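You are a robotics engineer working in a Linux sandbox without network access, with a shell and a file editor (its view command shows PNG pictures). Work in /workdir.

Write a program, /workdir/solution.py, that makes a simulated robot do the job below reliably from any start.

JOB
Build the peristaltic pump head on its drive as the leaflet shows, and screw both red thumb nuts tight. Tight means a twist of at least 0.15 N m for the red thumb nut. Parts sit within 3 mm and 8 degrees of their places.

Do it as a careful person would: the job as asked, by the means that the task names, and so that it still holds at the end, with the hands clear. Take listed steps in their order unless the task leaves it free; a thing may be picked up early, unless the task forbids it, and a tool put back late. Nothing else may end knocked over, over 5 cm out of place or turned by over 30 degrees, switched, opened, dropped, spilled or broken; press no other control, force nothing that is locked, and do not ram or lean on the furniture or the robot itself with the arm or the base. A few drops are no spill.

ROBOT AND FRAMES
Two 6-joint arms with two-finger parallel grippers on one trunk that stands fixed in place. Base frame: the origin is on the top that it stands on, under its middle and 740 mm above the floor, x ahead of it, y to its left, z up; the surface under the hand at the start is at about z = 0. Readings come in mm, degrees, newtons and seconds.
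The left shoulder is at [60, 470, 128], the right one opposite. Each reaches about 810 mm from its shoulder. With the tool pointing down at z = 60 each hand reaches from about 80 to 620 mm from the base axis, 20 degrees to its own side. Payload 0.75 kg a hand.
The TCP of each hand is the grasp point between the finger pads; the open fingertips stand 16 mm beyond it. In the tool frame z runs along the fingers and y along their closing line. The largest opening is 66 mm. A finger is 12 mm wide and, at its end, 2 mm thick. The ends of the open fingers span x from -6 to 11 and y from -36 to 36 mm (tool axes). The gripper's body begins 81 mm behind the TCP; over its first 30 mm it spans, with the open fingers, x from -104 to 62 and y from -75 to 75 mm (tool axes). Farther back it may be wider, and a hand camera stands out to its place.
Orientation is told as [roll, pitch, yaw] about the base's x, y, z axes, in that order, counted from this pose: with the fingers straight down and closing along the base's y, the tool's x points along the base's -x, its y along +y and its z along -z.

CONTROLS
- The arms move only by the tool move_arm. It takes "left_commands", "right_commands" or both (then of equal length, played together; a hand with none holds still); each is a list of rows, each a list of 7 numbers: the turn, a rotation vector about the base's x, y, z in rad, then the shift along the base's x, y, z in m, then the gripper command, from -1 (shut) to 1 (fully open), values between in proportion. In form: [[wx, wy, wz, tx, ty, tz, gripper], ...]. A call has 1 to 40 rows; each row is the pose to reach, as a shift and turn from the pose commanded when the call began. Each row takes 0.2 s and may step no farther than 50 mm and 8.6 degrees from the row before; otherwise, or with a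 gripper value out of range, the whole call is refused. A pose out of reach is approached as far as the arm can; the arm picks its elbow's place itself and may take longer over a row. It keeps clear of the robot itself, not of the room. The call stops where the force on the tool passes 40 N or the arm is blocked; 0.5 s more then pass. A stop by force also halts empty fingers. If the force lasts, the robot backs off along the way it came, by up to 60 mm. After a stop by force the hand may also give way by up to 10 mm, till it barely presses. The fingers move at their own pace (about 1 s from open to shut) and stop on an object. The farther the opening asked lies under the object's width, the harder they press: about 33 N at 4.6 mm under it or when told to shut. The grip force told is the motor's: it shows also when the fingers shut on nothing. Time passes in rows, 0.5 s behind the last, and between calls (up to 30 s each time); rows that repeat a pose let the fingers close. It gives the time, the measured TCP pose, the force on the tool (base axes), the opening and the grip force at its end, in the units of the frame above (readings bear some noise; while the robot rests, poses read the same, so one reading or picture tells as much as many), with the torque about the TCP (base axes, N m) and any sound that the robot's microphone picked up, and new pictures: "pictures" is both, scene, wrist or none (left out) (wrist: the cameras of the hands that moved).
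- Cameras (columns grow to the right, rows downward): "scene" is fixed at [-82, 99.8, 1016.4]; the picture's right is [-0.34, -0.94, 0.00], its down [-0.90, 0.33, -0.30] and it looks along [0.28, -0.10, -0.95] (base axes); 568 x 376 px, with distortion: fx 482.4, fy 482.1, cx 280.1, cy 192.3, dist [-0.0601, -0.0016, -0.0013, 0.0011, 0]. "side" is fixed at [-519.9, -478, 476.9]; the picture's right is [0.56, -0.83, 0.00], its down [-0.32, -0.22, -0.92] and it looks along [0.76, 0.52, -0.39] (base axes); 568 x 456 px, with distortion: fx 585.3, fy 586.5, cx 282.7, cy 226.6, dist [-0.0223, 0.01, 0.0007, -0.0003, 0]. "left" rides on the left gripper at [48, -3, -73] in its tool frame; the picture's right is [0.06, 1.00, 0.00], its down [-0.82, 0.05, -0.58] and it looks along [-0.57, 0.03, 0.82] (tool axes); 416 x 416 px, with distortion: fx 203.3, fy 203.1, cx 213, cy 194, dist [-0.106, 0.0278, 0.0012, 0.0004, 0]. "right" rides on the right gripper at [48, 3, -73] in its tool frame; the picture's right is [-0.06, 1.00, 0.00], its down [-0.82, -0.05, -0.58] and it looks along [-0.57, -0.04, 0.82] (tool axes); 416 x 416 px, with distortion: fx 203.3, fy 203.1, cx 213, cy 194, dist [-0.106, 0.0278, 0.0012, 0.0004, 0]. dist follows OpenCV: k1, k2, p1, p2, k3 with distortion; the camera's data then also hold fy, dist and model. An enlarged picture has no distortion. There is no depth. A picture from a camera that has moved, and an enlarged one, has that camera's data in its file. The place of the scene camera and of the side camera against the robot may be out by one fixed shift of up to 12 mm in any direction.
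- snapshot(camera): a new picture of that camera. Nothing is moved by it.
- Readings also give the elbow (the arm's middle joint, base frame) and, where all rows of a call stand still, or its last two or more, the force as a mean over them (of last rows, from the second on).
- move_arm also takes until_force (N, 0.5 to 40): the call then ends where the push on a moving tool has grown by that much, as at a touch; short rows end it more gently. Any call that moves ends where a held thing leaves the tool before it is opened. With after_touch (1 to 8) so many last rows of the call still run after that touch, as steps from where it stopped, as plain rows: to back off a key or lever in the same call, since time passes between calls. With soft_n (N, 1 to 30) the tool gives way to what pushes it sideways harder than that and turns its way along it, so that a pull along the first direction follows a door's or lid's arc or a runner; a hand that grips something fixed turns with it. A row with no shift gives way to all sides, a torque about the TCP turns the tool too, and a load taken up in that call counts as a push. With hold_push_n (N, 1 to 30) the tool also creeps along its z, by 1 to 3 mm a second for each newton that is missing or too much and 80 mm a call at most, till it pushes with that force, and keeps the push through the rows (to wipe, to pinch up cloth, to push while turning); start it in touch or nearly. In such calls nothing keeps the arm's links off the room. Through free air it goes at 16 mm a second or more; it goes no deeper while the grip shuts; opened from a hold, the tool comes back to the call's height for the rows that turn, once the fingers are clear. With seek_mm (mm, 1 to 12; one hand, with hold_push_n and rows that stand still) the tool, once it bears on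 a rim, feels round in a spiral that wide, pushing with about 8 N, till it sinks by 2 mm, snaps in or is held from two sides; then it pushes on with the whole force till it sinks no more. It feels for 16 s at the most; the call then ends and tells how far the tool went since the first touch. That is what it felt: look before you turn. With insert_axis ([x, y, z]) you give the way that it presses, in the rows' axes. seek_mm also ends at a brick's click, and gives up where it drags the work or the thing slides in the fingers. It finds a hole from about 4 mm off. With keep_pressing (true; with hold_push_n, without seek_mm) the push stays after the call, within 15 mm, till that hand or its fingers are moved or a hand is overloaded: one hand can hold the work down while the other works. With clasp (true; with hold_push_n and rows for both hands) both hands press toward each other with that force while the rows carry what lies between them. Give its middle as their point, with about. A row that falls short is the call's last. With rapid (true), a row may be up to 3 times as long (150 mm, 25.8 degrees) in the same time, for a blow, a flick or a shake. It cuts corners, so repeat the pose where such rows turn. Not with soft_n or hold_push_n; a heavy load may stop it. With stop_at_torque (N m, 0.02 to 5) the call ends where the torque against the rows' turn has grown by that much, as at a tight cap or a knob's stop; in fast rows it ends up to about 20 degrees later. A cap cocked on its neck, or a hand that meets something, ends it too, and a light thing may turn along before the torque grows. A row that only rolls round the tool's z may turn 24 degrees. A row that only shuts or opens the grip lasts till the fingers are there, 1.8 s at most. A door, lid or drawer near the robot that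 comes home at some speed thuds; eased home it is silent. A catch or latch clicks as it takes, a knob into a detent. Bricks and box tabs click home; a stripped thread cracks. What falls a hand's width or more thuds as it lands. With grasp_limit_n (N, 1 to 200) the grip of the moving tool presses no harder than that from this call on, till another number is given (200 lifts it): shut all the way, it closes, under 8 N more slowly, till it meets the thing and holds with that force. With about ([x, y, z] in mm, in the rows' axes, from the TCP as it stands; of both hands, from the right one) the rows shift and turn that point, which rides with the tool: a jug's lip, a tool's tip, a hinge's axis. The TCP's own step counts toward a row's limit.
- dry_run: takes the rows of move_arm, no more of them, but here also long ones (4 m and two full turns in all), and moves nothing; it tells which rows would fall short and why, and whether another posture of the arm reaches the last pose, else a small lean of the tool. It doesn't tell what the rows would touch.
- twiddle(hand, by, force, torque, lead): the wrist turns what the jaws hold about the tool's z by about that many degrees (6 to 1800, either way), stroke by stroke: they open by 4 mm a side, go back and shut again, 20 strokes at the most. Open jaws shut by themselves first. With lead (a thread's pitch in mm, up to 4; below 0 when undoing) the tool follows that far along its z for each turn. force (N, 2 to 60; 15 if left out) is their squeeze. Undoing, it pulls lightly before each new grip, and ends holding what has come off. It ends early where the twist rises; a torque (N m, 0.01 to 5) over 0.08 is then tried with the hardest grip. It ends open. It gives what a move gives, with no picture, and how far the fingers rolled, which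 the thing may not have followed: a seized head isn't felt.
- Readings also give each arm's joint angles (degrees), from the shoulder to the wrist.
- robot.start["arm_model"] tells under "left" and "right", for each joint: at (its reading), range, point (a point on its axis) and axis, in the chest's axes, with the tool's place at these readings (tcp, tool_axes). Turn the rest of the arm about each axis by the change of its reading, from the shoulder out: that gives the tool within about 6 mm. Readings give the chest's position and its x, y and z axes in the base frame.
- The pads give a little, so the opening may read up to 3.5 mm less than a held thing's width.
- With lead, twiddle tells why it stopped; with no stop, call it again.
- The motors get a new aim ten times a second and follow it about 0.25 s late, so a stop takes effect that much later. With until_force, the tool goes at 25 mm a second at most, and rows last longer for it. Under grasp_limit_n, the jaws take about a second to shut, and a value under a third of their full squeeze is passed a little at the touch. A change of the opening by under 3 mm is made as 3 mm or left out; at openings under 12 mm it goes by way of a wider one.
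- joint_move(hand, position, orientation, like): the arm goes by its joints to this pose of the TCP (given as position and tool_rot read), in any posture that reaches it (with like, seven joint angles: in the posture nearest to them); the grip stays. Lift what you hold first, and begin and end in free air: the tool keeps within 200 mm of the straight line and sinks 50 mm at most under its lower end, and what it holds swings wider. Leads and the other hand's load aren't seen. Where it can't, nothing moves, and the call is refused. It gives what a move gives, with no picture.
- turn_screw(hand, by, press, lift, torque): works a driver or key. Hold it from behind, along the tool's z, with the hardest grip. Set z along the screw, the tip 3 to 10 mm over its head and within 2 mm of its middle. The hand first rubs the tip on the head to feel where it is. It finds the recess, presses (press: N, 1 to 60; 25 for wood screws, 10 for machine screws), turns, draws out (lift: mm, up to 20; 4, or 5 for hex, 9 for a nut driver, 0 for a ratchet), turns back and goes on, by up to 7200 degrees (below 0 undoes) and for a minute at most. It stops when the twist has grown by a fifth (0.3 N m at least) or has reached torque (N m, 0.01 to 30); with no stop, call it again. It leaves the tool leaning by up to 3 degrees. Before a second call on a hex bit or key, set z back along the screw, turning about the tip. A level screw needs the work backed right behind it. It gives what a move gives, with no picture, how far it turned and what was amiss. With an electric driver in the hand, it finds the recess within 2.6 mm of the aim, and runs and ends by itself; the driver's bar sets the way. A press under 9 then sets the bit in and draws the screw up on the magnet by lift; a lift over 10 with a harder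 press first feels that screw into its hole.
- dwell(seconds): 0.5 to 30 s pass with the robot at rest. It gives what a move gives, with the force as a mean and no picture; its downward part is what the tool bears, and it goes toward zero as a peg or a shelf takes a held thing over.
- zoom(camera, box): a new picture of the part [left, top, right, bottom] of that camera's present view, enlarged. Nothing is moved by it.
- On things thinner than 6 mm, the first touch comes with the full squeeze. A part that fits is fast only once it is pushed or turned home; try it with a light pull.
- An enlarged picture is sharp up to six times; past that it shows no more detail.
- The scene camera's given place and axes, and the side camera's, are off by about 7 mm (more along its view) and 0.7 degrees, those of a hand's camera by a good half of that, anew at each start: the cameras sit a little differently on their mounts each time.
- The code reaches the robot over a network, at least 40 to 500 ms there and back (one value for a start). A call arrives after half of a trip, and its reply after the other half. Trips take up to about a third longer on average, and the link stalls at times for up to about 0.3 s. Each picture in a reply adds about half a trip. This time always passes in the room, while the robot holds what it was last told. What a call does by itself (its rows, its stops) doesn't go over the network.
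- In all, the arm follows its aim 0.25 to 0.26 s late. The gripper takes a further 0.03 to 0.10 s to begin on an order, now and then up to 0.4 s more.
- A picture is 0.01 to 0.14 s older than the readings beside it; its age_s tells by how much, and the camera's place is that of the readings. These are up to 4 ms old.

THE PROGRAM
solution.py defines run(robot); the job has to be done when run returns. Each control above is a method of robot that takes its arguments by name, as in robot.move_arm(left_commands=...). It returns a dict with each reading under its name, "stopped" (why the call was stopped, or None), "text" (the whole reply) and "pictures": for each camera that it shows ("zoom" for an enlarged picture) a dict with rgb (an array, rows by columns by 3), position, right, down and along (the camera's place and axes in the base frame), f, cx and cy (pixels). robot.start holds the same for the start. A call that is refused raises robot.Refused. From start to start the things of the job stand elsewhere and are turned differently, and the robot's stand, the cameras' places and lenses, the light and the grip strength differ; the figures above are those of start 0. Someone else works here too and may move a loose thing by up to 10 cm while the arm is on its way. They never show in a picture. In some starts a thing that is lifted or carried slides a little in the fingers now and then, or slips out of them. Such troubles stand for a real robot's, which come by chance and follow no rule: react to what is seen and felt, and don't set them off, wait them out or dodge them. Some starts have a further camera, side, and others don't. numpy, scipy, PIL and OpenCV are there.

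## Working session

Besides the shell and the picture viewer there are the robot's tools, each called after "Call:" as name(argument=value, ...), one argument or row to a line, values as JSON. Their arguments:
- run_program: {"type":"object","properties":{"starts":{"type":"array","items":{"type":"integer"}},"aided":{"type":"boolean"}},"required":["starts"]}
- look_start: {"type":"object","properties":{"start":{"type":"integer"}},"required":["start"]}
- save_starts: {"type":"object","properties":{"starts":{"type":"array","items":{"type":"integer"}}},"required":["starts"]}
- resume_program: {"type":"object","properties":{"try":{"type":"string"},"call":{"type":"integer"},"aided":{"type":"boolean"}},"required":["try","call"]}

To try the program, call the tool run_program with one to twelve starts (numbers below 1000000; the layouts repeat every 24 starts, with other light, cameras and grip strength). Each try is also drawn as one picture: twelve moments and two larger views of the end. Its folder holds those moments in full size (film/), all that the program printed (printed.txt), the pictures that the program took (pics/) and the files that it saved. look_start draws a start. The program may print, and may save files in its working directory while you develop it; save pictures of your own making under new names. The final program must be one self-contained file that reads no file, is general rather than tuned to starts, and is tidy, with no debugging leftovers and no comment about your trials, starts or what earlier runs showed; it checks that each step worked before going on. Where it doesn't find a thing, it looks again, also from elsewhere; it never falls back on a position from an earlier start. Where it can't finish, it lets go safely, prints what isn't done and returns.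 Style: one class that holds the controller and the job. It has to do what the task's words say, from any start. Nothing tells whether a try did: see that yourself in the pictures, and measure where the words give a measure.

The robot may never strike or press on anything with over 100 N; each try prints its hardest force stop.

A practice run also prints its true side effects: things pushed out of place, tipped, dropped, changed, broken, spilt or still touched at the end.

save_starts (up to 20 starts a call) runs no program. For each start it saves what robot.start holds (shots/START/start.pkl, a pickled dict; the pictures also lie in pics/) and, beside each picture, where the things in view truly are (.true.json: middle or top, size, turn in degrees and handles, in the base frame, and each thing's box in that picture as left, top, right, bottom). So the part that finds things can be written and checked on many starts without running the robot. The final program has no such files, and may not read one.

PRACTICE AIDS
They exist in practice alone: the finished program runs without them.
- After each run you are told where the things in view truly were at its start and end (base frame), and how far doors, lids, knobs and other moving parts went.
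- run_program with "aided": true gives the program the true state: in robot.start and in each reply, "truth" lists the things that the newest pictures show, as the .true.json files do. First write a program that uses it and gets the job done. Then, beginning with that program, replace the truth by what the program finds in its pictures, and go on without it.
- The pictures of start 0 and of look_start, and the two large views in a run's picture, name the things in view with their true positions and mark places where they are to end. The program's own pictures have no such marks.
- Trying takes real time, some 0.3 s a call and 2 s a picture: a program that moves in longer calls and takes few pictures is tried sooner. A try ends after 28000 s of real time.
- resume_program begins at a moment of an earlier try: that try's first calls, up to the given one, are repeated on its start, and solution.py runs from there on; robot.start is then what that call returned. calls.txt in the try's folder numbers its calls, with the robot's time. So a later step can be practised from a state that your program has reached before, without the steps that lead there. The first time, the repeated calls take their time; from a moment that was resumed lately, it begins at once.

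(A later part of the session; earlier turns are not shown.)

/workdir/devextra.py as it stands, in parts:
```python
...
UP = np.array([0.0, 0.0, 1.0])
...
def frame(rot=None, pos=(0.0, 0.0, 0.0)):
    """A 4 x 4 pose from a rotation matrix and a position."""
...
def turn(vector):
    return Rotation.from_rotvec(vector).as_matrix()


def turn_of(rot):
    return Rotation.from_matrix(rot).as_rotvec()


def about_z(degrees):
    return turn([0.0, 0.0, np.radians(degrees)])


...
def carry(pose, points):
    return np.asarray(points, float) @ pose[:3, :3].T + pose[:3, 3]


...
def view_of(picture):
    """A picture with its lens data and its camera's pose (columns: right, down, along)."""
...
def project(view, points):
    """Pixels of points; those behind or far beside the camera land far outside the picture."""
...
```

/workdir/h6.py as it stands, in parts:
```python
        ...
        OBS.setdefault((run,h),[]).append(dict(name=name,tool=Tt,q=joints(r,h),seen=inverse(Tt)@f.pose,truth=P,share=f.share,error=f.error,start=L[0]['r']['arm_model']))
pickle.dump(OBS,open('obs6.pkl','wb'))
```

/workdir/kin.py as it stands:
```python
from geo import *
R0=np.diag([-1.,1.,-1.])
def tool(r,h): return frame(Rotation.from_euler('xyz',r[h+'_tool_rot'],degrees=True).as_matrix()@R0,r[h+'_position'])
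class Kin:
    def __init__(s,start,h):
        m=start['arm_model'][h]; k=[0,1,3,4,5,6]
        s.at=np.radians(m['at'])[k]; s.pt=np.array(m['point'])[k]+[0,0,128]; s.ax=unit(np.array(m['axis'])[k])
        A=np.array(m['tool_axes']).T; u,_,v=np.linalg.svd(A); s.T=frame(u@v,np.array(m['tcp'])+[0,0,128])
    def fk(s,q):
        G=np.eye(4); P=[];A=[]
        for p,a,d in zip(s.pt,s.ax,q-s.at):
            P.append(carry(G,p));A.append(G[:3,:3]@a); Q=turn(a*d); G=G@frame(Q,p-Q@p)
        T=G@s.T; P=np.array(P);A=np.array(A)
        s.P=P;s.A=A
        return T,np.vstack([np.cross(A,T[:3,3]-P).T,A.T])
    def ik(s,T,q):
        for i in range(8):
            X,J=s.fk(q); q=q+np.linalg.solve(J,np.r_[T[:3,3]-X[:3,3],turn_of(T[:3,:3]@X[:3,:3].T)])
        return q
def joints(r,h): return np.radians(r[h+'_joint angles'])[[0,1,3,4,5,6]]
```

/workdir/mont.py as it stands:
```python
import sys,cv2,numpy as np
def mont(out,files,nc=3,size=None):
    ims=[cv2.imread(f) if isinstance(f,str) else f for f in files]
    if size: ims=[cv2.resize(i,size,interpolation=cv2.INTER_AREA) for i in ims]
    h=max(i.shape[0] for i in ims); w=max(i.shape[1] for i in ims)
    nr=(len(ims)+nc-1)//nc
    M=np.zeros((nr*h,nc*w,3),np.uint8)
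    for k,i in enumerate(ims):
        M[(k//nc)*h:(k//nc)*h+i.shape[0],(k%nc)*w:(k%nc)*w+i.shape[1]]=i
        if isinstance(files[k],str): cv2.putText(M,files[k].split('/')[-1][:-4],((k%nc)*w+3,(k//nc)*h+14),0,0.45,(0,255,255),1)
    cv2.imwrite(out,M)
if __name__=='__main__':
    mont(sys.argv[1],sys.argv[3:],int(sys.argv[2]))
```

```bash
cd /workdir && export OMP_NUM_THREADS=1 && cat > h7.py <<'E'
from kin import *
OBS=pickle.load(open('obs6.pkl','rb'))
def model(K,q,p,mode):
    d=np.radians(p[:6]).copy()
    if 'sag' in mode:
        K.fk(q); P=K.P; A=K.A; tip=K.fk(q)[0][:3,3]
        for j,i in ((1,6),(2,7)):
            arm=np.cross(P[4]-P[j],-UP)@A[j]/500
            d[j]+=np.radians(p[i])*arm
    T=K.fk(q+d)[0]
    if 'base' in mode: T=frame(turn(np.radians(np.r_[p[11:13],0])))@frame(None,-K.pt[0])@T; T[:3,3]+=K.pt[0]+p[8:11]
    if 'tool' in mode: T=T@frame(turn(np.radians(np.r_[p[16:18],0])),p[13:16])
    return T
for mode in ((),('tool',),('tool','sag'),('tool','base'),('tool','sag','base')):
    print(mode)
    for (run,h),obs in OBS.items():
        obs=[o for o in obs if o['share']>.6]
        K=Kin({'arm_model':obs[0]['start']},h); names=sorted({o['name'] for o in obs})
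        for o in obs: o['qq']=K.ik(o['tool'],o['q'])
        def errs(x):
            E=[]
            for o in obs:
                k=18+3*names.index(o['name']); P=o['truth']@frame(about_z(x[k+2]),[x[k],x[k+1],0])
                S=model(K,o['qq'],x,mode)@o['seen']; ref=np.array([0,0,70 if o['name']=='drive' else 8.])
                E.append(np.r_[carry(S,ref)-carry(P,ref),np.degrees(turn_of(S[:3,:3]@P[:3,:3].T))])
            return np.array(E)
        def res(x): return np.r_[(errs(x)/[.3,.3,.3,.2,.2,.2]).ravel(),x[:6]/3,x[6:8]/1.5,x[8:11]/2,x[11:13]/.3,x[13:16]/2,x[16:18]/.4,x[18:]/.35]
        x=least_squares(res,np.zeros(18+3*len(names))).x
        print(run[4:],h[0],len(obs),'off',x[:6],'sag',x[6:8],'base',x[8:13],'tool',x[13:18],'rms',np.sqrt((errs(x)**2).mean(0)))
E
time python3 h7.py
```

```text
()
start6 l 2 off [-0.68 -0.87  1.22  2.69 -1.58 -0.47] sag [ 0. -0.] base [ 0. -0.  0.  0. -0.] tool [-0. -0. -0.  0.  0.] rms [0.94 0.79 0.47 0.05 0.47 0.14]
start6 r 6 off [ 2.28  0.99 -0.61 -2.4  -1.63 -2.44] sag [0. 0.] base [-0. -0.  0. -0. -0.] tool [ 0. -0.  0.  0.  0.] rms [0.52 0.51 0.64 0.07 0.15 0.09]
start1 l 5 off [-2.02  0.21 -0.12  2.42  2.33 -2.05] sag [ 0. -0.] base [ 0.  0.  0.  0. -0.] tool [-0. -0. -0.  0.  0.] rms [0.73 0.45 0.37 0.35 0.34 0.06]
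start1 r 9 off [-0.15 -0.17  0.21 -0.15 -0.05 -0.79] sag [ 0. -0.] base [-0.  0. -0. -0.  0.] tool [ 0.  0.  0.  0. -0.] rms [0.38 0.52 0.29 0.26 0.29 0.09]
start12 l 6 off [-1.32  0.2  -0.28  2.41  1.39  0.58] sag [-0.  0.] base [-0. -0.  0. -0. -0.] tool [ 0.  0. -0.  0.  0.] rms [0.82 0.47 0.23 0.38 0.23 0.11]
start12 r 9 off [ 1.05 -0.03 -0.1  -1.34 -1.4  -4.52] sag [-0. -0.] base [-0.  0. -0.  0.  0.] tool [ 0. -0. -0.  0. -0.] rms [1.15 0.91 0.63 0.43 0.21 0.12]
start45 l 5 off [ 1.    0.59  0.   -4.35  0.13  1.29] sag [-0.  0.] base [-0.  0.  0. -0. -0.] tool [ 0. -0. -0. -0.  0.] rms [0.75 0.67 0.68 0.28 0.31 0.16]
start45 r 6 off [ 3.49  0.25 -0.45 -4.5  -3.46 -1.82] sag [-0.  0.] base [ 0. -0.  0. -0.  0.] tool [-0. -0.  0.  0.  0.] rms [0.98 1.45 1.27 0.4  0.25 0.2 ]
('tool',)
start6 l 2 off [-0.69 -0.79  1.13  2.69 -1.5   0.08] sag [ 0. -0.] base [-0.  0. -0.  0. -0.] tool [ 1.92 -0.59  0.19  0.11 -0.31] rms [0.03 0.05 0.57 0.1  0.26 0.09]
start6 r 6 off [ 2.26  1.03 -0.66 -2.41 -1.57 -1.64] sag [ 0. -0.] base [ 0.  0. -0.  0. -0.] tool [ 0.71  1.1   0.07  0.04 -0.04] rms [0.25 0.34 0.63 0.07 0.15 0.05]
start1 l 5 off [-2.02  0.21 -0.77  2.38  2.99 -1.99] sag [-0.  0.] base [ 0. -0.  0. -0. -0.] tool [ 0.59  0.29  3.39  0.12 -0.06] rms [0.58 0.52 0.39 0.33 0.33 0.06]
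start1 r 9 off [-0.07 -0.17  0.07 -0.24  0.12 -0.75] sag [ 0. -0.] base [-0. -0.  0.  0. -0.] tool [ 0.62 -0.56  0.75 -0.27 -0.03] rms [0.24 0.31 0.24 0.23 0.22 0.08]
start12 l 6 off [-1.29  0.23 -0.89  2.36  2.03  0.65] sag [-0. -0.] base [-0. -0.  0. -0. -0.] tool [ 1.63  0.46  3.15  0.19 -0.28] rms [0.43 0.24 0.27 0.28 0.22 0.12]
start12 r 9 off [ 1.09  0.03  0.72 -1.43 -2.42 -3.59] sag [0. 0.] base [-0. -0.  0. -0. -0.] tool [ 1.48  0.96 -4.37 -0.16  0.01] rms [0.48 0.53 0.65 0.39 0.2  0.09]
start45 l 5 off [ 0.96  0.61 -0.11 -4.31  0.24  1.62] sag [-0.  0.] base [ 0. -0. -0.  0.  0.] tool [ 0.69 -0.73  0.44 -0.08 -0.05] rms [0.66 0.6  0.64 0.29 0.3  0.15]
start45 r 6 off [ 3.52  0.7  -0.11 -4.85 -4.14  0.58] sag [-0.  0.] base [ 0.  0. -0. -0.  0.] tool [ 0.8   2.41 -4.12 -0.25  0.07] rms [0.61 1.08 1.14 0.33 0.21 0.04]
('tool', 'sag')
start6 l 2 off [-0.69 -0.65  1.04  2.69 -1.51  0.08] sag [-0.17  0.16] base [ 0.  0. -0.  0.  0.] tool [ 1.92 -0.59  0.19  0.11 -0.31] rms [0.03 0.05 0.57 0.1  0.26 0.09]
start6 r 6 off [ 2.27  0.36 -0.69 -2.4  -1.33 -1.65] sag [ 1.24 -0.19] base [-0.  0.  0. -0.  0.] tool [ 0.72  1.1   1.2   0.04 -0.03] rms [0.25 0.36 0.56 0.05 0.14 0.05]
start1 l 5 off [-2.02  0.16 -0.95  2.38  2.96 -1.99] sag [0.03 0.37] base [-0.  0.  0.  0. -0.] tool [ 0.56  0.27  3.37  0.11 -0.05] rms [0.59 0.51 0.4  0.33 0.34 0.06]
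start1 r 9 off [-0.07  0.33 -0.32 -0.24 -0.11 -0.76] sag [-0.43  0.82] base [ 0. -0.  0.  0.  0.] tool [ 0.71 -0.56 -0.69 -0.27 -0.08] rms [0.24 0.29 0.27 0.18 0.17 0.09]
start12 l 6 off [-1.3  -0.42 -1.22  2.36  1.93  0.69] sag [0.41 0.95] base [-0. -0. -0. -0. -0.] tool [ 1.42  0.4   4.1   0.19 -0.19] rms [0.43 0.2  0.19 0.21 0.23 0.12]
start12 r 9 off [ 1.09  0.22  2.73 -1.44 -2.41 -3.56] sag [-0.06 -3.64] base [-0. -0. -0. -0. -0.] tool [ 1.6   1.   -4.66 -0.16 -0.03] rms [0.44 0.54 0.58 0.36 0.19 0.09]
start45 l 5 off [ 0.97  1.35  0.09 -4.34  0.18  1.65] sag [-0.63 -0.45] base [ 0. -0.  0.  0.  0.] tool [ 0.92 -0.56 -0.83  0.   -0.17] rms [0.67 0.59 0.64 0.23 0.22 0.15]
start45 r 6 off [ 3.64 -3.18 -2.71 -4.79 -2.5   0.52] sag [5.09 3.27] base [ 0.  0. -0.  0. -0.] tool [ 0.85  2.43  4.47 -0.25  0.14] rms [0.56 1.03 0.8  0.2  0.17 0.04]
('tool', 'base')
start6 l 2 off [-0.93 -0.6   0.94  2.99 -1.42 -0.14] sag [ 0. -0.] base [-0.4   0.49 -0.19  0.18 -0.43] tool [ 1.88 -0.47  0.17  0.19 -0.32] rms [0.02 0.03 0.26 0.03 0.14 0.08]
start6 r 6 off [ 0.92  0.91 -0.46 -2.1  -1.7  -3.04] sag [ 0. -0.] base [-5.09  1.38  0.1   0.   -0.42] tool [ 0.82  0.08 -0.13 -0.06 -0.01] rms [0.07 0.13 0.14 0.06 0.07 0.05]
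start1 l 5 off [-1.31  0.48 -0.04  2.68  2.32 -1.59] sag [ 0. -0.] base [ 6.49  3.07 -0.09 -0.24 -0.22] tool [ 0.96 -0.51 -0.    0.04 -0.09] rms [0.22 0.26 0.24 0.32 0.27 0.06]
start1 r 9 off [ 0.11 -0.16  0.25 -0.44 -0.08 -0.57] sag [0. 0.] base [0.52 0.38 0.49 0.1  0.35] tool [ 0.85 -0.42 -0.25 -0.17 -0.11] rms [0.23 0.29 0.17 0.2  0.12 0.08]
start12 l 6 off [-0.93  0.44 -0.54  2.53  1.44  1.14] sag [-0. -0.] base [ 2.93  3.06 -0.66 -0.18 -0.21] tool [ 1.21 -0.3   0.93  0.18 -0.14] rms [0.34 0.15 0.17 0.17 0.19 0.11]
start12 r 9 off [ 0.45 -0.11  0.16 -1.77 -1.92 -4.19] sag [-0.  0.] base [-5.79  1.66  0.82 -0.1   0.37] tool [ 1.38 -0.16 -1.23 -0.19 -0.04] rms [0.28 0.35 0.64 0.25 0.18 0.09]
start45 l 5 off [ 1.07  0.36  0.82 -4.04 -0.18  1.74] sag [0. 0.] base [ 3.71 -2.52  1.88  0.19 -0.41] tool [ 1.41 -0.63 -1.01  0.08 -0.11] rms [0.6  0.39 0.47 0.19 0.27 0.15]
start45 r 6 off [ 1.87 -0.18 -0.28 -5.21 -3.62 -1.09] sag [-0. -0.] base [-12.17   3.64   0.23  -0.12   0.66] tool [ 0.81  0.56 -0.04 -0.19  0.13] rms [0.25 0.18 0.25 0.11 0.08 0.04]
('tool', 'sag', 'base')
start6 l 2 off [-0.93 -0.51  0.86  2.99 -1.42 -0.14] sag [-0.12  0.13] base [-0.39  0.48 -0.19  0.18 -0.43] tool [ 1.88 -0.47  0.17  0.19 -0.32] rms [0.02 0.03 0.26 0.03 0.14 0.08]
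start6 r 6 off [ 0.94  0.63 -0.53 -2.11 -1.59 -3.03] sag [0.46 0.05] base [-5.06  1.51 -0.14  0.   -0.4 ] tool [ 0.84  0.09  0.14 -0.06 -0.01] rms [0.07 0.14 0.12 0.05 0.07 0.05]
start1 l 5 off [-1.27  0.28  0.3   2.65  2.33 -1.55] sag [ 0.16 -0.49] base [ 6.72  2.86 -0.19 -0.26 -0.18] tool [ 0.98 -0.57  0.05  0.02 -0.08] rms [0.22 0.25 0.22 0.31 0.28 0.06]
start1 r 9 off [ 0.07  0.14 -0.08 -0.4  -0.17 -0.6 ] sag [-0.24  0.52] base [0.25 0.01 0.66 0.09 0.29] tool [ 0.77 -0.42 -0.44 -0.18 -0.11] rms [0.23 0.29 0.18 0.17 0.12 0.09]
start12 l 6 off [-0.9   0.2  -0.7   2.5   1.44  1.17] sag [0.15 0.43] base [ 3.18  2.78 -0.81 -0.18 -0.16] tool [ 1.23 -0.33  1.03  0.17 -0.14] rms [0.33 0.14 0.16 0.18 0.2  0.11]
start12 r 9 off [ 0.43  0.14  0.77 -1.74 -1.94 -4.2 ] sag [-0.18 -1.2 ] base [-5.9   1.29  0.82 -0.12  0.32] tool [ 1.36 -0.14 -1.39 -0.2  -0.06] rms [0.28 0.34 0.62 0.24 0.18 0.09]
start45 l 5 off [ 1.03  0.85  0.56 -3.99 -0.19  1.67] sag [-0.4   0.11] base [ 3.27 -1.71  1.93  0.21 -0.49] tool [ 1.32 -0.55 -1.06  0.12 -0.12] rms [0.6  0.43 0.48 0.16 0.24 0.15]
start45 r 6 off [ 1.87 -1.03 -0.64 -5.15 -3.29 -1.12] sag [1.14 0.38] base [-11.96   3.81  -0.46  -0.14   0.61] tool [ 0.86  0.6   0.94 -0.2   0.14] rms [0.25 0.18 0.2  0.09 0.07 0.04]
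real	0m26.769s
user	0m26.675s
sys	0m0.088s
```

```bash
cd /workdir && export OMP_NUM_THREADS=1 && cat > plot.py <<'E'
import cv2,numpy as np
COL=[(200,60,0),(0,0,220),(0,150,0),(160,0,160),(0,140,200),(80,80,80),(200,200,0)]
def plot(series,title='',size=(400,260),xs=None,dots=True):
    W,H=size; im=np.full((H,W,3),255,np.uint8)
    ys=np.concatenate([np.ravel(s) for s in series]); lo,hi=np.nanmin(ys),np.nanmax(ys); hi+=1e-6
    X=[np.arange(len(s)) if xs is None else np.array(xs[i]) for i,s in enumerate(series)]; x0,x1=min(x.min() for x in X),max(x.max() for x in X)+1e-9
    fy=lambda y:int(H-12-(y-lo)/(hi-lo)*(H-34)); fx=lambda x:int(40+(x-x0)/(x1-x0)*(W-50))
    st=10**np.floor(np.log10((hi-lo)/2)); st*= 1 if (hi-lo)/st<8 else 2 if (hi-lo)/st<14 else 5
    for y in np.arange(np.ceil(lo/st)*st,hi,st):
        cv2.line(im,(40,fy(y)),(W,fy(y)),(225,225,225)); cv2.putText(im,'%g'%round(y,4),(0,fy(y)+4),0,.35,(0,0,0))
    for i,(s,x) in enumerate(zip(series,X)):
        P=np.array([(fx(a),fy(b)) for a,b in zip(x,s)]); cv2.polylines(im,[P],False,COL[i%7],1,cv2.LINE_AA)
        if dots:
            for p in P: cv2.circle(im,tuple(int(v) for v in p),2,COL[i%7],-1)
    cv2.putText(im,title+' x %.3g..%.3g'%(x0,x1),(45,12),0,.42,(0,0,0)); return im
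E
cat > h8.py <<'E'
from kin import *
from plot import plot
ims=[]
for run in ('006_start6','006_start45'):
    L=pickle.load(open(f'runs/{run}/log.pkl','rb'))
    idx=[i for i,e in enumerate(L) if e['tag'].startswith('joint')]; h=L[idx[0]]['hand']; K=Kin(L[0]['r'],h)
    r0=L[idx[0]-1]['r']; C=tool(r0,h); q0=K.ik(C,joints(r0,h)); Q=[];QC=[]
    for i in idx:
        e=L[i]; C=frame(turn(e['w'])@C[:3,:3],C[:3,3]+e['d']); Q.append(K.ik(tool(e['r'],h),q0)-q0); QC.append(K.ik(C,q0)-q0)
    Q=np.degrees(Q);QC=np.degrees(QC)
    for j in range(6): ims.append(plot([QC[:,j],Q[:,j]],f'{run} j{j}',(800,250),dots=False))
mont('/tmp/m.png',[ims[j+6*k] for j in range(6) for k in range(2)],2)
print(L[idx[5]]['r']['text']); print(np.diff([L[i]['r']['t'] for i in idx[:12]]))
E
python3 h8.py
```

```text
t: 143.9
left_position: [200.0, 328.6, 297.5]
left_tool_rot: [1.7, 0.4, -0.3]
left_ft_force: [0.5, 1.5, -0.6]
left_moment: [0.0, 0.02, 0.01]
left_gripper_width: 65.9
left_grip_force: 0.0
left_joint angles: [46.2, -27.6, 0.0, 103.0, -0.9, 106.1, 45.6]
left_elbow: [0.1, 532.0, 422.0]
right_position: [252.0, -227.0, 71.5]
right_tool_rot: [-0.5, 0.6, 0.1]
right_ft_force: [-0.4, 1.0, 0.3]
right_moment: [0.02, -0.07, 0.03]
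right_gripper_width: 65.6
right_grip_force: 0.1
right_joint angles: [51.5, -0.5, 0.0, 122.2, 0.2, 59.1, 51.3]
right_elbow: [95.0, -425.0, 428.8]
right joints allow a turn about the tool's z of: [120.0, -220.0]
chest position: [-0.1, -0.0, 128.0]
chest axes: [[1.0, 0.0, 0.0], [0.0, 1.0, 0.0], [0.0, 0.0, 1.0]]
[1.2 1.3 1.3 1.2 1.2 2.  1.2 1.2 1.2 1.2 1.2]
```

View /tmp/m.png

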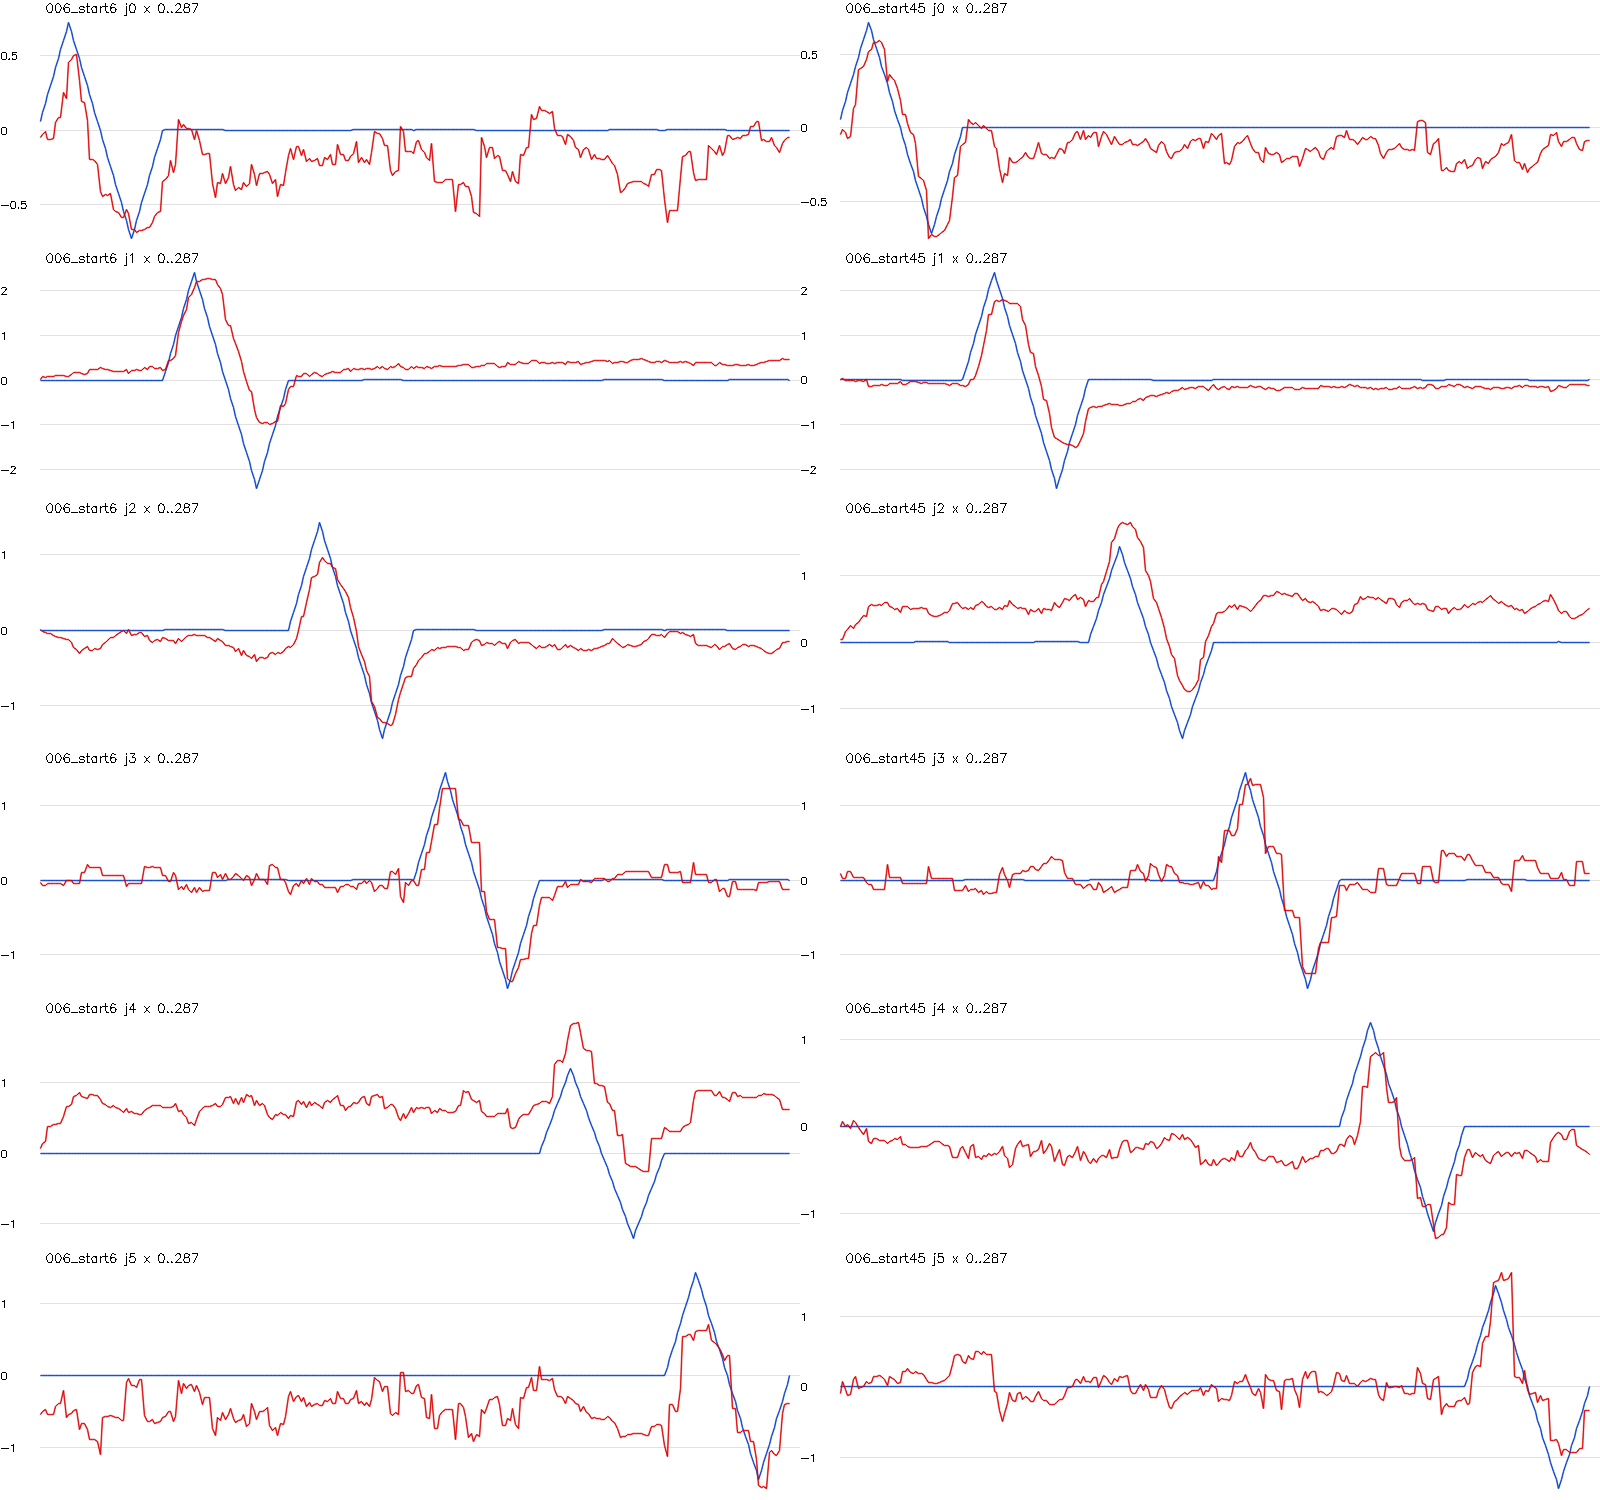

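```bash
cd /workdir && export OMP_NUM_THREADS=1
cat > lay.py <<'E'
import json,glob,numpy as np,cv2,pickle
from mont import mont
def layout(s):
    T={}
    for f in glob.glob(f'/workdir/shots/{s}/pics/*.true.json'):
        d=json.load(open(f)); d=d if isinstance(d,list) else d.get('things',d)
        for t in d: T[(t['name'],tuple(t['centre']))]=t
    return list(T.values())
if __name__=='__main__':
    print(layout(0)[0])
    ims=[]
    for s in range(24):
        im=np.full((400,400,3),255,np.uint8); k=0.36
        f=lambda p:(int(200-p[1]*k),int(250-p[0]*k)) if s!=2 else (int(200-p[1]*k),int(180-p[0]*k))
        cv2.circle(im,f((0,0)),int(55*k),(0,0,0),1)
        cam=pickle.load(open(f'shots/{s}/start.pkl','rb'))['pictures']['scene']['position']
        cv2.line(im,f((0,0)),f(cam[:2]*300/cam[2]),(0,0,0),2)
        for sg in (1,-1): cv2.circle(im,f((60,470*sg)),int(570*k),(200,200,200),1); cv2.circle(im,f((60,470*sg)),int(100*k),(0,0,0),1)
        n={}
        for t in layout(s):
            n[t['name']]=n.get(t['name'],0)+1
            c=np.array(t['centre'][:2]); a=np.radians(t['yaw']); R=np.array([[np.cos(a),-np.sin(a)],[np.sin(a),np.cos(a)]]); z=np.array(t['size'][:2])/2
            col={'rotor':(255,0,0),'rotor plate':(255,160,0),'roller':(0,160,0),'red thumb nut':(0,0,255),'tube cassette':(0,0,0)}.get(t['name'],(128,128,128))
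            if t['name'] in('rotor','rotor plate','roller','red thumb nut'): cv2.circle(im,f(c),int(z[0]*k)+1,col,-1)
            else:
                cv2.polylines(im,[np.array([f(c+R@(z*q)) for q in ((1,1),(1,-1),(-1,-1),(-1,1))])],True,col,1,cv2.LINE_AA)
                cv2.line(im,f(c),f(c+R@[0,z[1]]),col,1)
        cv2.putText(im,f"{s} r{n.get('roller',0)} n{n.get('red thumb nut',0)} all{sum(n.values())}",(3,14),0,.5,(0,0,0)); cv2.rectangle(im,(0,0),(399,399),(0,0,0))
        ims.append(im[:320])
    mont('/tmp/m.png',ims,5)
    for s in range(24):
        print(s,[(t['centre'],t['yaw'],t['size']) for t in layout(s) if 'leaflet' in t['name']])
E
python3 lay.py
```

```text
{'name': 'pump drive', 'centre': [170.0, 34.0, 58.0], 'size': [140.0, 152.0, 116.0], 'yaw': 133.0, 'tilt': 0, 'foot_top_z': [0.0, 116.0], 'box': [134, -28, 230, 22]}
0 [([491.0, 84.0, 133.0], -96.0, [420.0, 193.0, 265.0])]
1 [([505.0, 72.0, 133.0], -90.0, [420.0, 193.0, 265.0])]
2 []
3 []
4 [([476.0, -40.0, 133.0], -89.0, [420.0, 193.0, 265.0])]
5 [([497.0, 19.0, 133.0], -92.0, [420.0, 193.0, 265.0])]
6 [([464.0, 8.0, 133.0], -90.0, [420.0, 193.0, 265.0])]
7 [([442.0, -37.0, 133.0], -89.0, [420.0, 193.0, 265.0])]
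8 [([425.0, 42.0, 133.0], -90.0, [420.0, 193.0, 265.0])]
9 [([453.0, 100.0, 133.0], -85.0, [420.0, 193.0, 265.0])]
10 []
11 [([463.0, 137.0, 133.0], -89.0, [420.0, 193.0, 265.0])]
12 [([497.0, -65.0, 133.0], -93.0, [420.0, 193.0, 265.0])]
13 [([500.0, 74.0, 133.0], -86.0, [420.0, 193.0, 265.0])]
14 []
15 [([502.0, 52.0, 133.0], -87.0, [420.0, 193.0, 265.0])]
16 [([443.0, -10.0, 133.0], -90.0, [420.0, 193.0, 265.0])]
17 [([441.0, 24.0, 133.0], -93.0, [420.0, 193.0, 265.0])]
18 [([459.0, 65.0, 133.0], -89.0, [420.0, 193.0, 265.0])]
19 [([430.0, 112.0, 133.0], -80.0, [420.0, 193.0, 265.0])]
20 [([491.0, 80.0, 133.0], -86.0, [420.0, 193.0, 265.0])]
21 [([487.0, -3.0, 133.0], -87.0, [420.0, 193.0, 265.0])]
22 [([436.0, 51.0, 133.0], -87.0, [420.0, 193.0, 265.0])]
23 [([478.0, -82.0, 133.0], -86.0, [420.0, 193.0, 265.0])]
```

View /tmp/m.png

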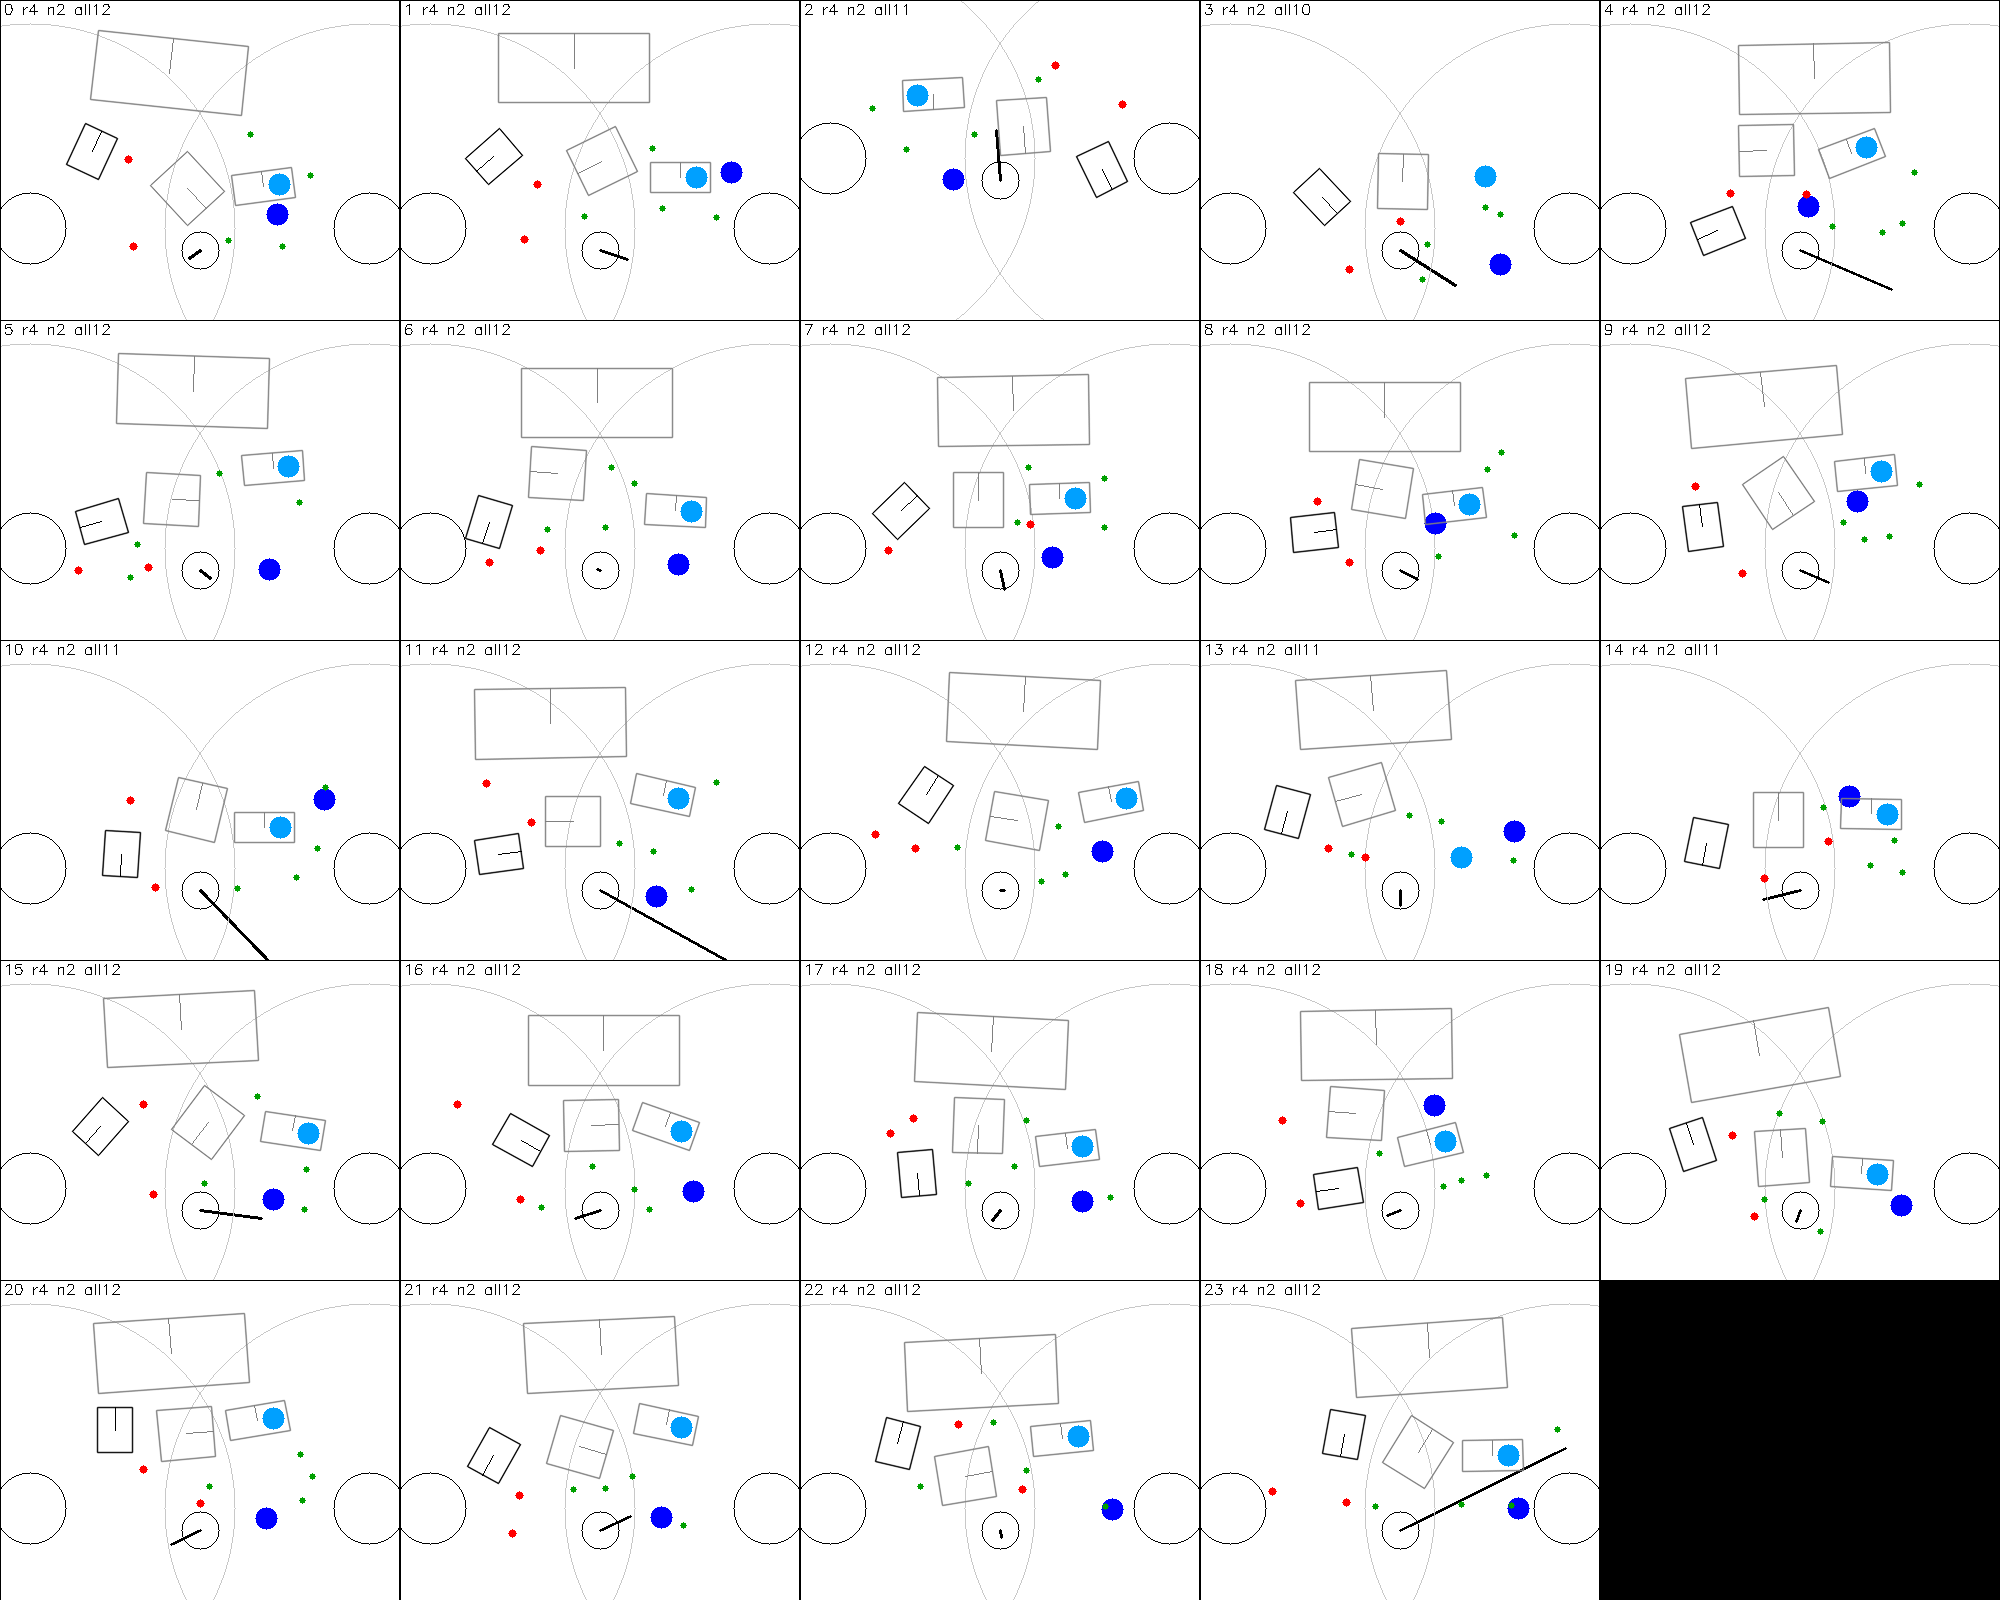

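```bash
cd /workdir && export OMP_NUM_THREADS=1 && cat > h9.py <<'E'
from kin import *
from lay import layout
ims=[]
for s in range(24):
    for t in layout(s):
        z0={'rotor':16,'roller':10,'red thumb nut':7,'tube cassette':13,'rotor plate':22,'rotor rest':9,'pump drive':58,'pump head leaflet':133}[t['name']]
        if t['tilt']>0 or abs(t['centre'][2]-z0)>1: print(s,{k:v for k,v in t.items() if k!='box'})
for s in (4,8,10,14,22,23):
    st=pickle.load(open(f'shots/{s}/start.pkl','rb')); c=[t['centre'] for t in layout(s) if t['name']=='rotor'][0]
    print(s,c,[(t['name'],t['centre']) for t in layout(s) if t['name']!='rotor' and np.linalg.norm(np.subtract(t['centre'],c)[:2])<100])
    for cam in ('scene','side'):
        v=view_of(st['pictures'][cam]); u=project(v,np.array(c)); 
        im=cv2.getRectSubPix(v.rgb[...,::-1].copy(),(80,80),tuple(map(float,u))); ims.append(cv2.resize(im,(400,400),interpolation=cv2.INTER_CUBIC))
mont('/tmp/m.png',ims,4)
E
python3 h9.py
```

```text
4 {'name': 'rotor', 'centre': [122.0, -23.0, 24.0], 'size': [58.0, 58.0, 32.0], 'yaw': -95.0, 'tilt': 17, 'foot_top_z': [-2.0, 50.0]}
8 {'name': 'rotor', 'centre': [129.0, -98.0, 25.0], 'size': [58.0, 58.0, 32.0], 'yaw': 28.0, 'tilt': 20, 'foot_top_z': [-3.0, 53.0]}
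10 {'name': 'rotor', 'centre': [251.0, -346.0, 25.0], 'size': [58.0, 58.0, 32.0], 'yaw': 170.0, 'tilt': 21, 'foot_top_z': [-1.0, 52.0]}
14 {'name': 'rotor', 'centre': [260.0, -138.0, 23.0], 'size': [58.0, 58.0, 32.0], 'yaw': -25.0, 'tilt': 16, 'foot_top_z': [-2.0, 49.0]}
22 {'name': 'rotor', 'centre': [58.0, -312.0, 29.0], 'size': [58.0, 58.0, 32.0], 'yaw': -8.0, 'tilt': 33, 'foot_top_z': [-2.0, 60.0]}
23 {'name': 'rotor', 'centre': [61.0, -330.0, 29.0], 'size': [58.0, 58.0, 32.0], 'yaw': 57.0, 'tilt': 32, 'foot_top_z': [-2.0, 60.0]}
4 [122.0, -23.0, 24.0] [('roller', [65.0, -89.0, 10.0]), ('red thumb nut', [153.0, -18.0, 7.0])]
8 [129.0, -98.0, 25.0] [('roller', [38.0, -108.0, 10.0]), ('rotor rest', [178.0, -151.0, 9.0])]
10 [251.0, -346.0, 25.0] [('roller', [286.0, -349.0, 10.0])]
14 [260.0, -138.0, 23.0] [('roller', [228.0, -65.0, 10.0]), ('rotor rest', [212.0, -198.0, 9.0])]
22 [58.0, -312.0, 29.0] [('roller', [65.0, -293.0, 10.0])]
23 [61.0, -330.0, 29.0] [('roller', [69.0, -310.0, 10.0])]
```

View /tmp/m.png

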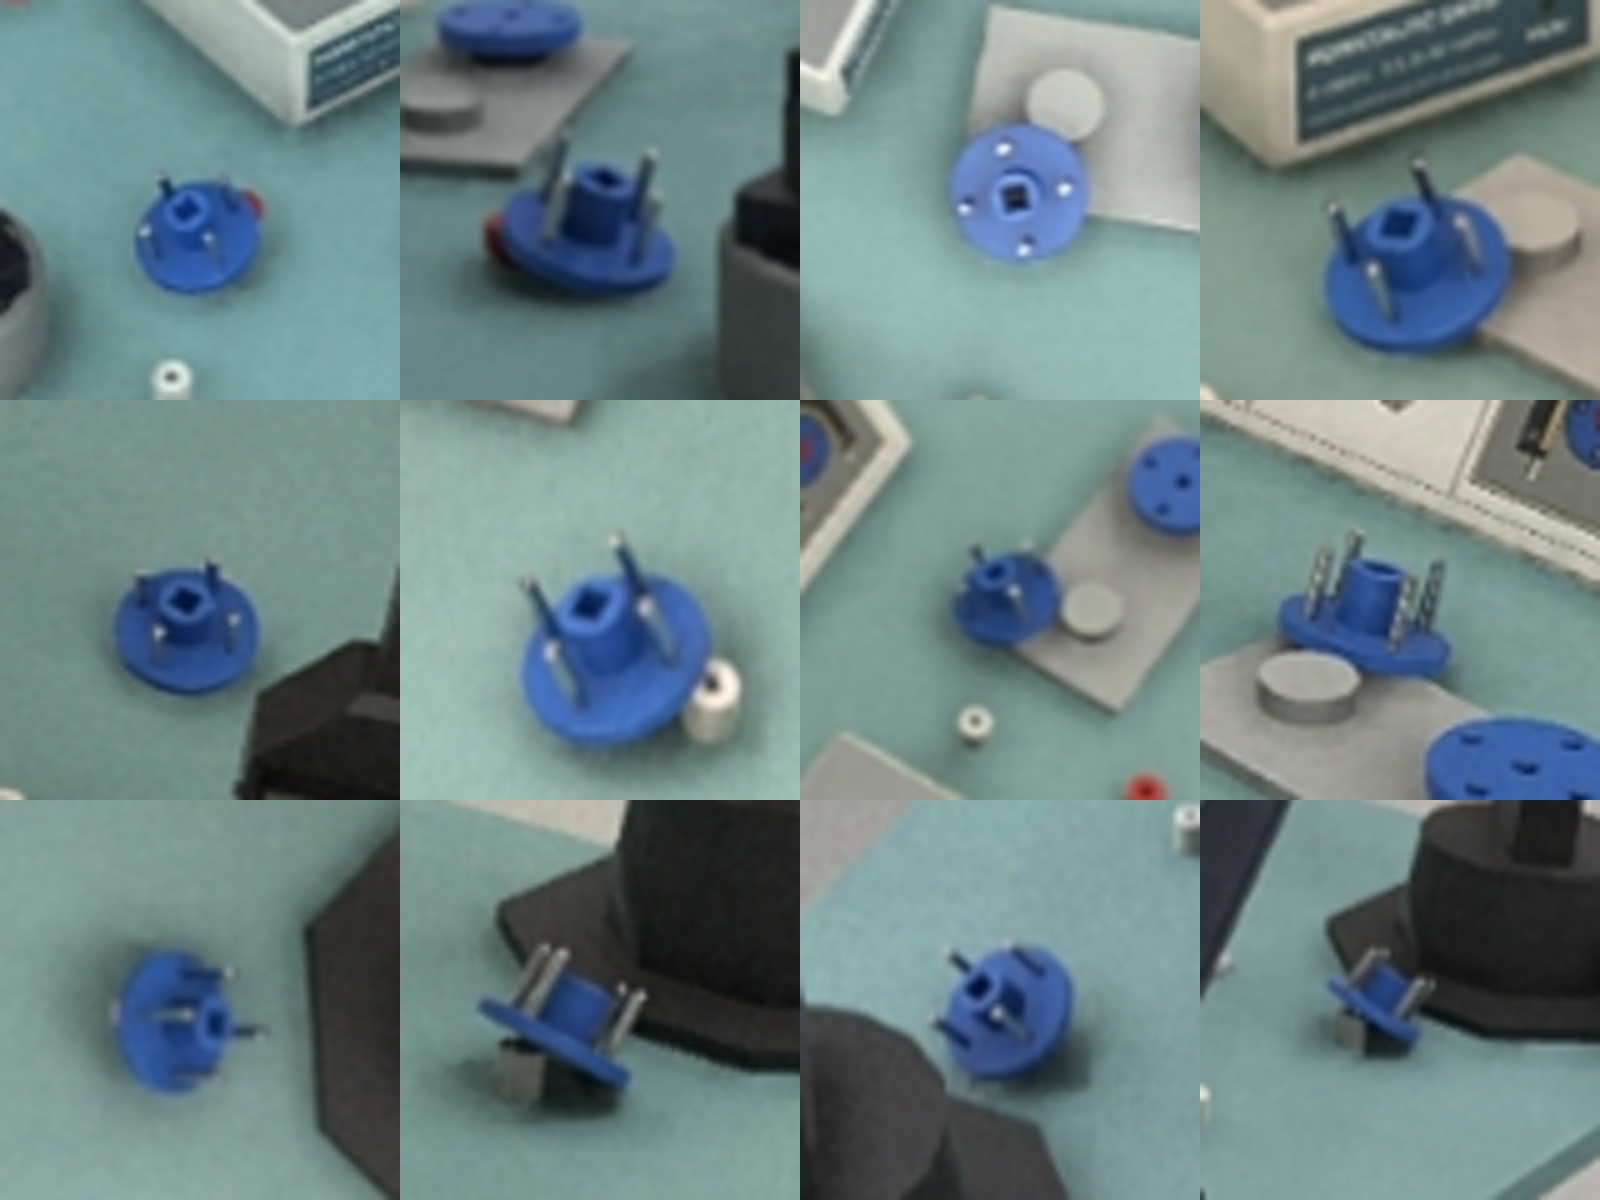

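```bash
cd /workdir && export OMP_NUM_THREADS=1
python3 mont.py /tmp/m.png 3 $(for s in 2 3 10 11 14 23; do echo shots/$s/pics/000_side.png; done; for s in 2 3 10 11 14 23; do echo shots/$s/pics/000_scene.png; done)
```

```text
(no output)
```

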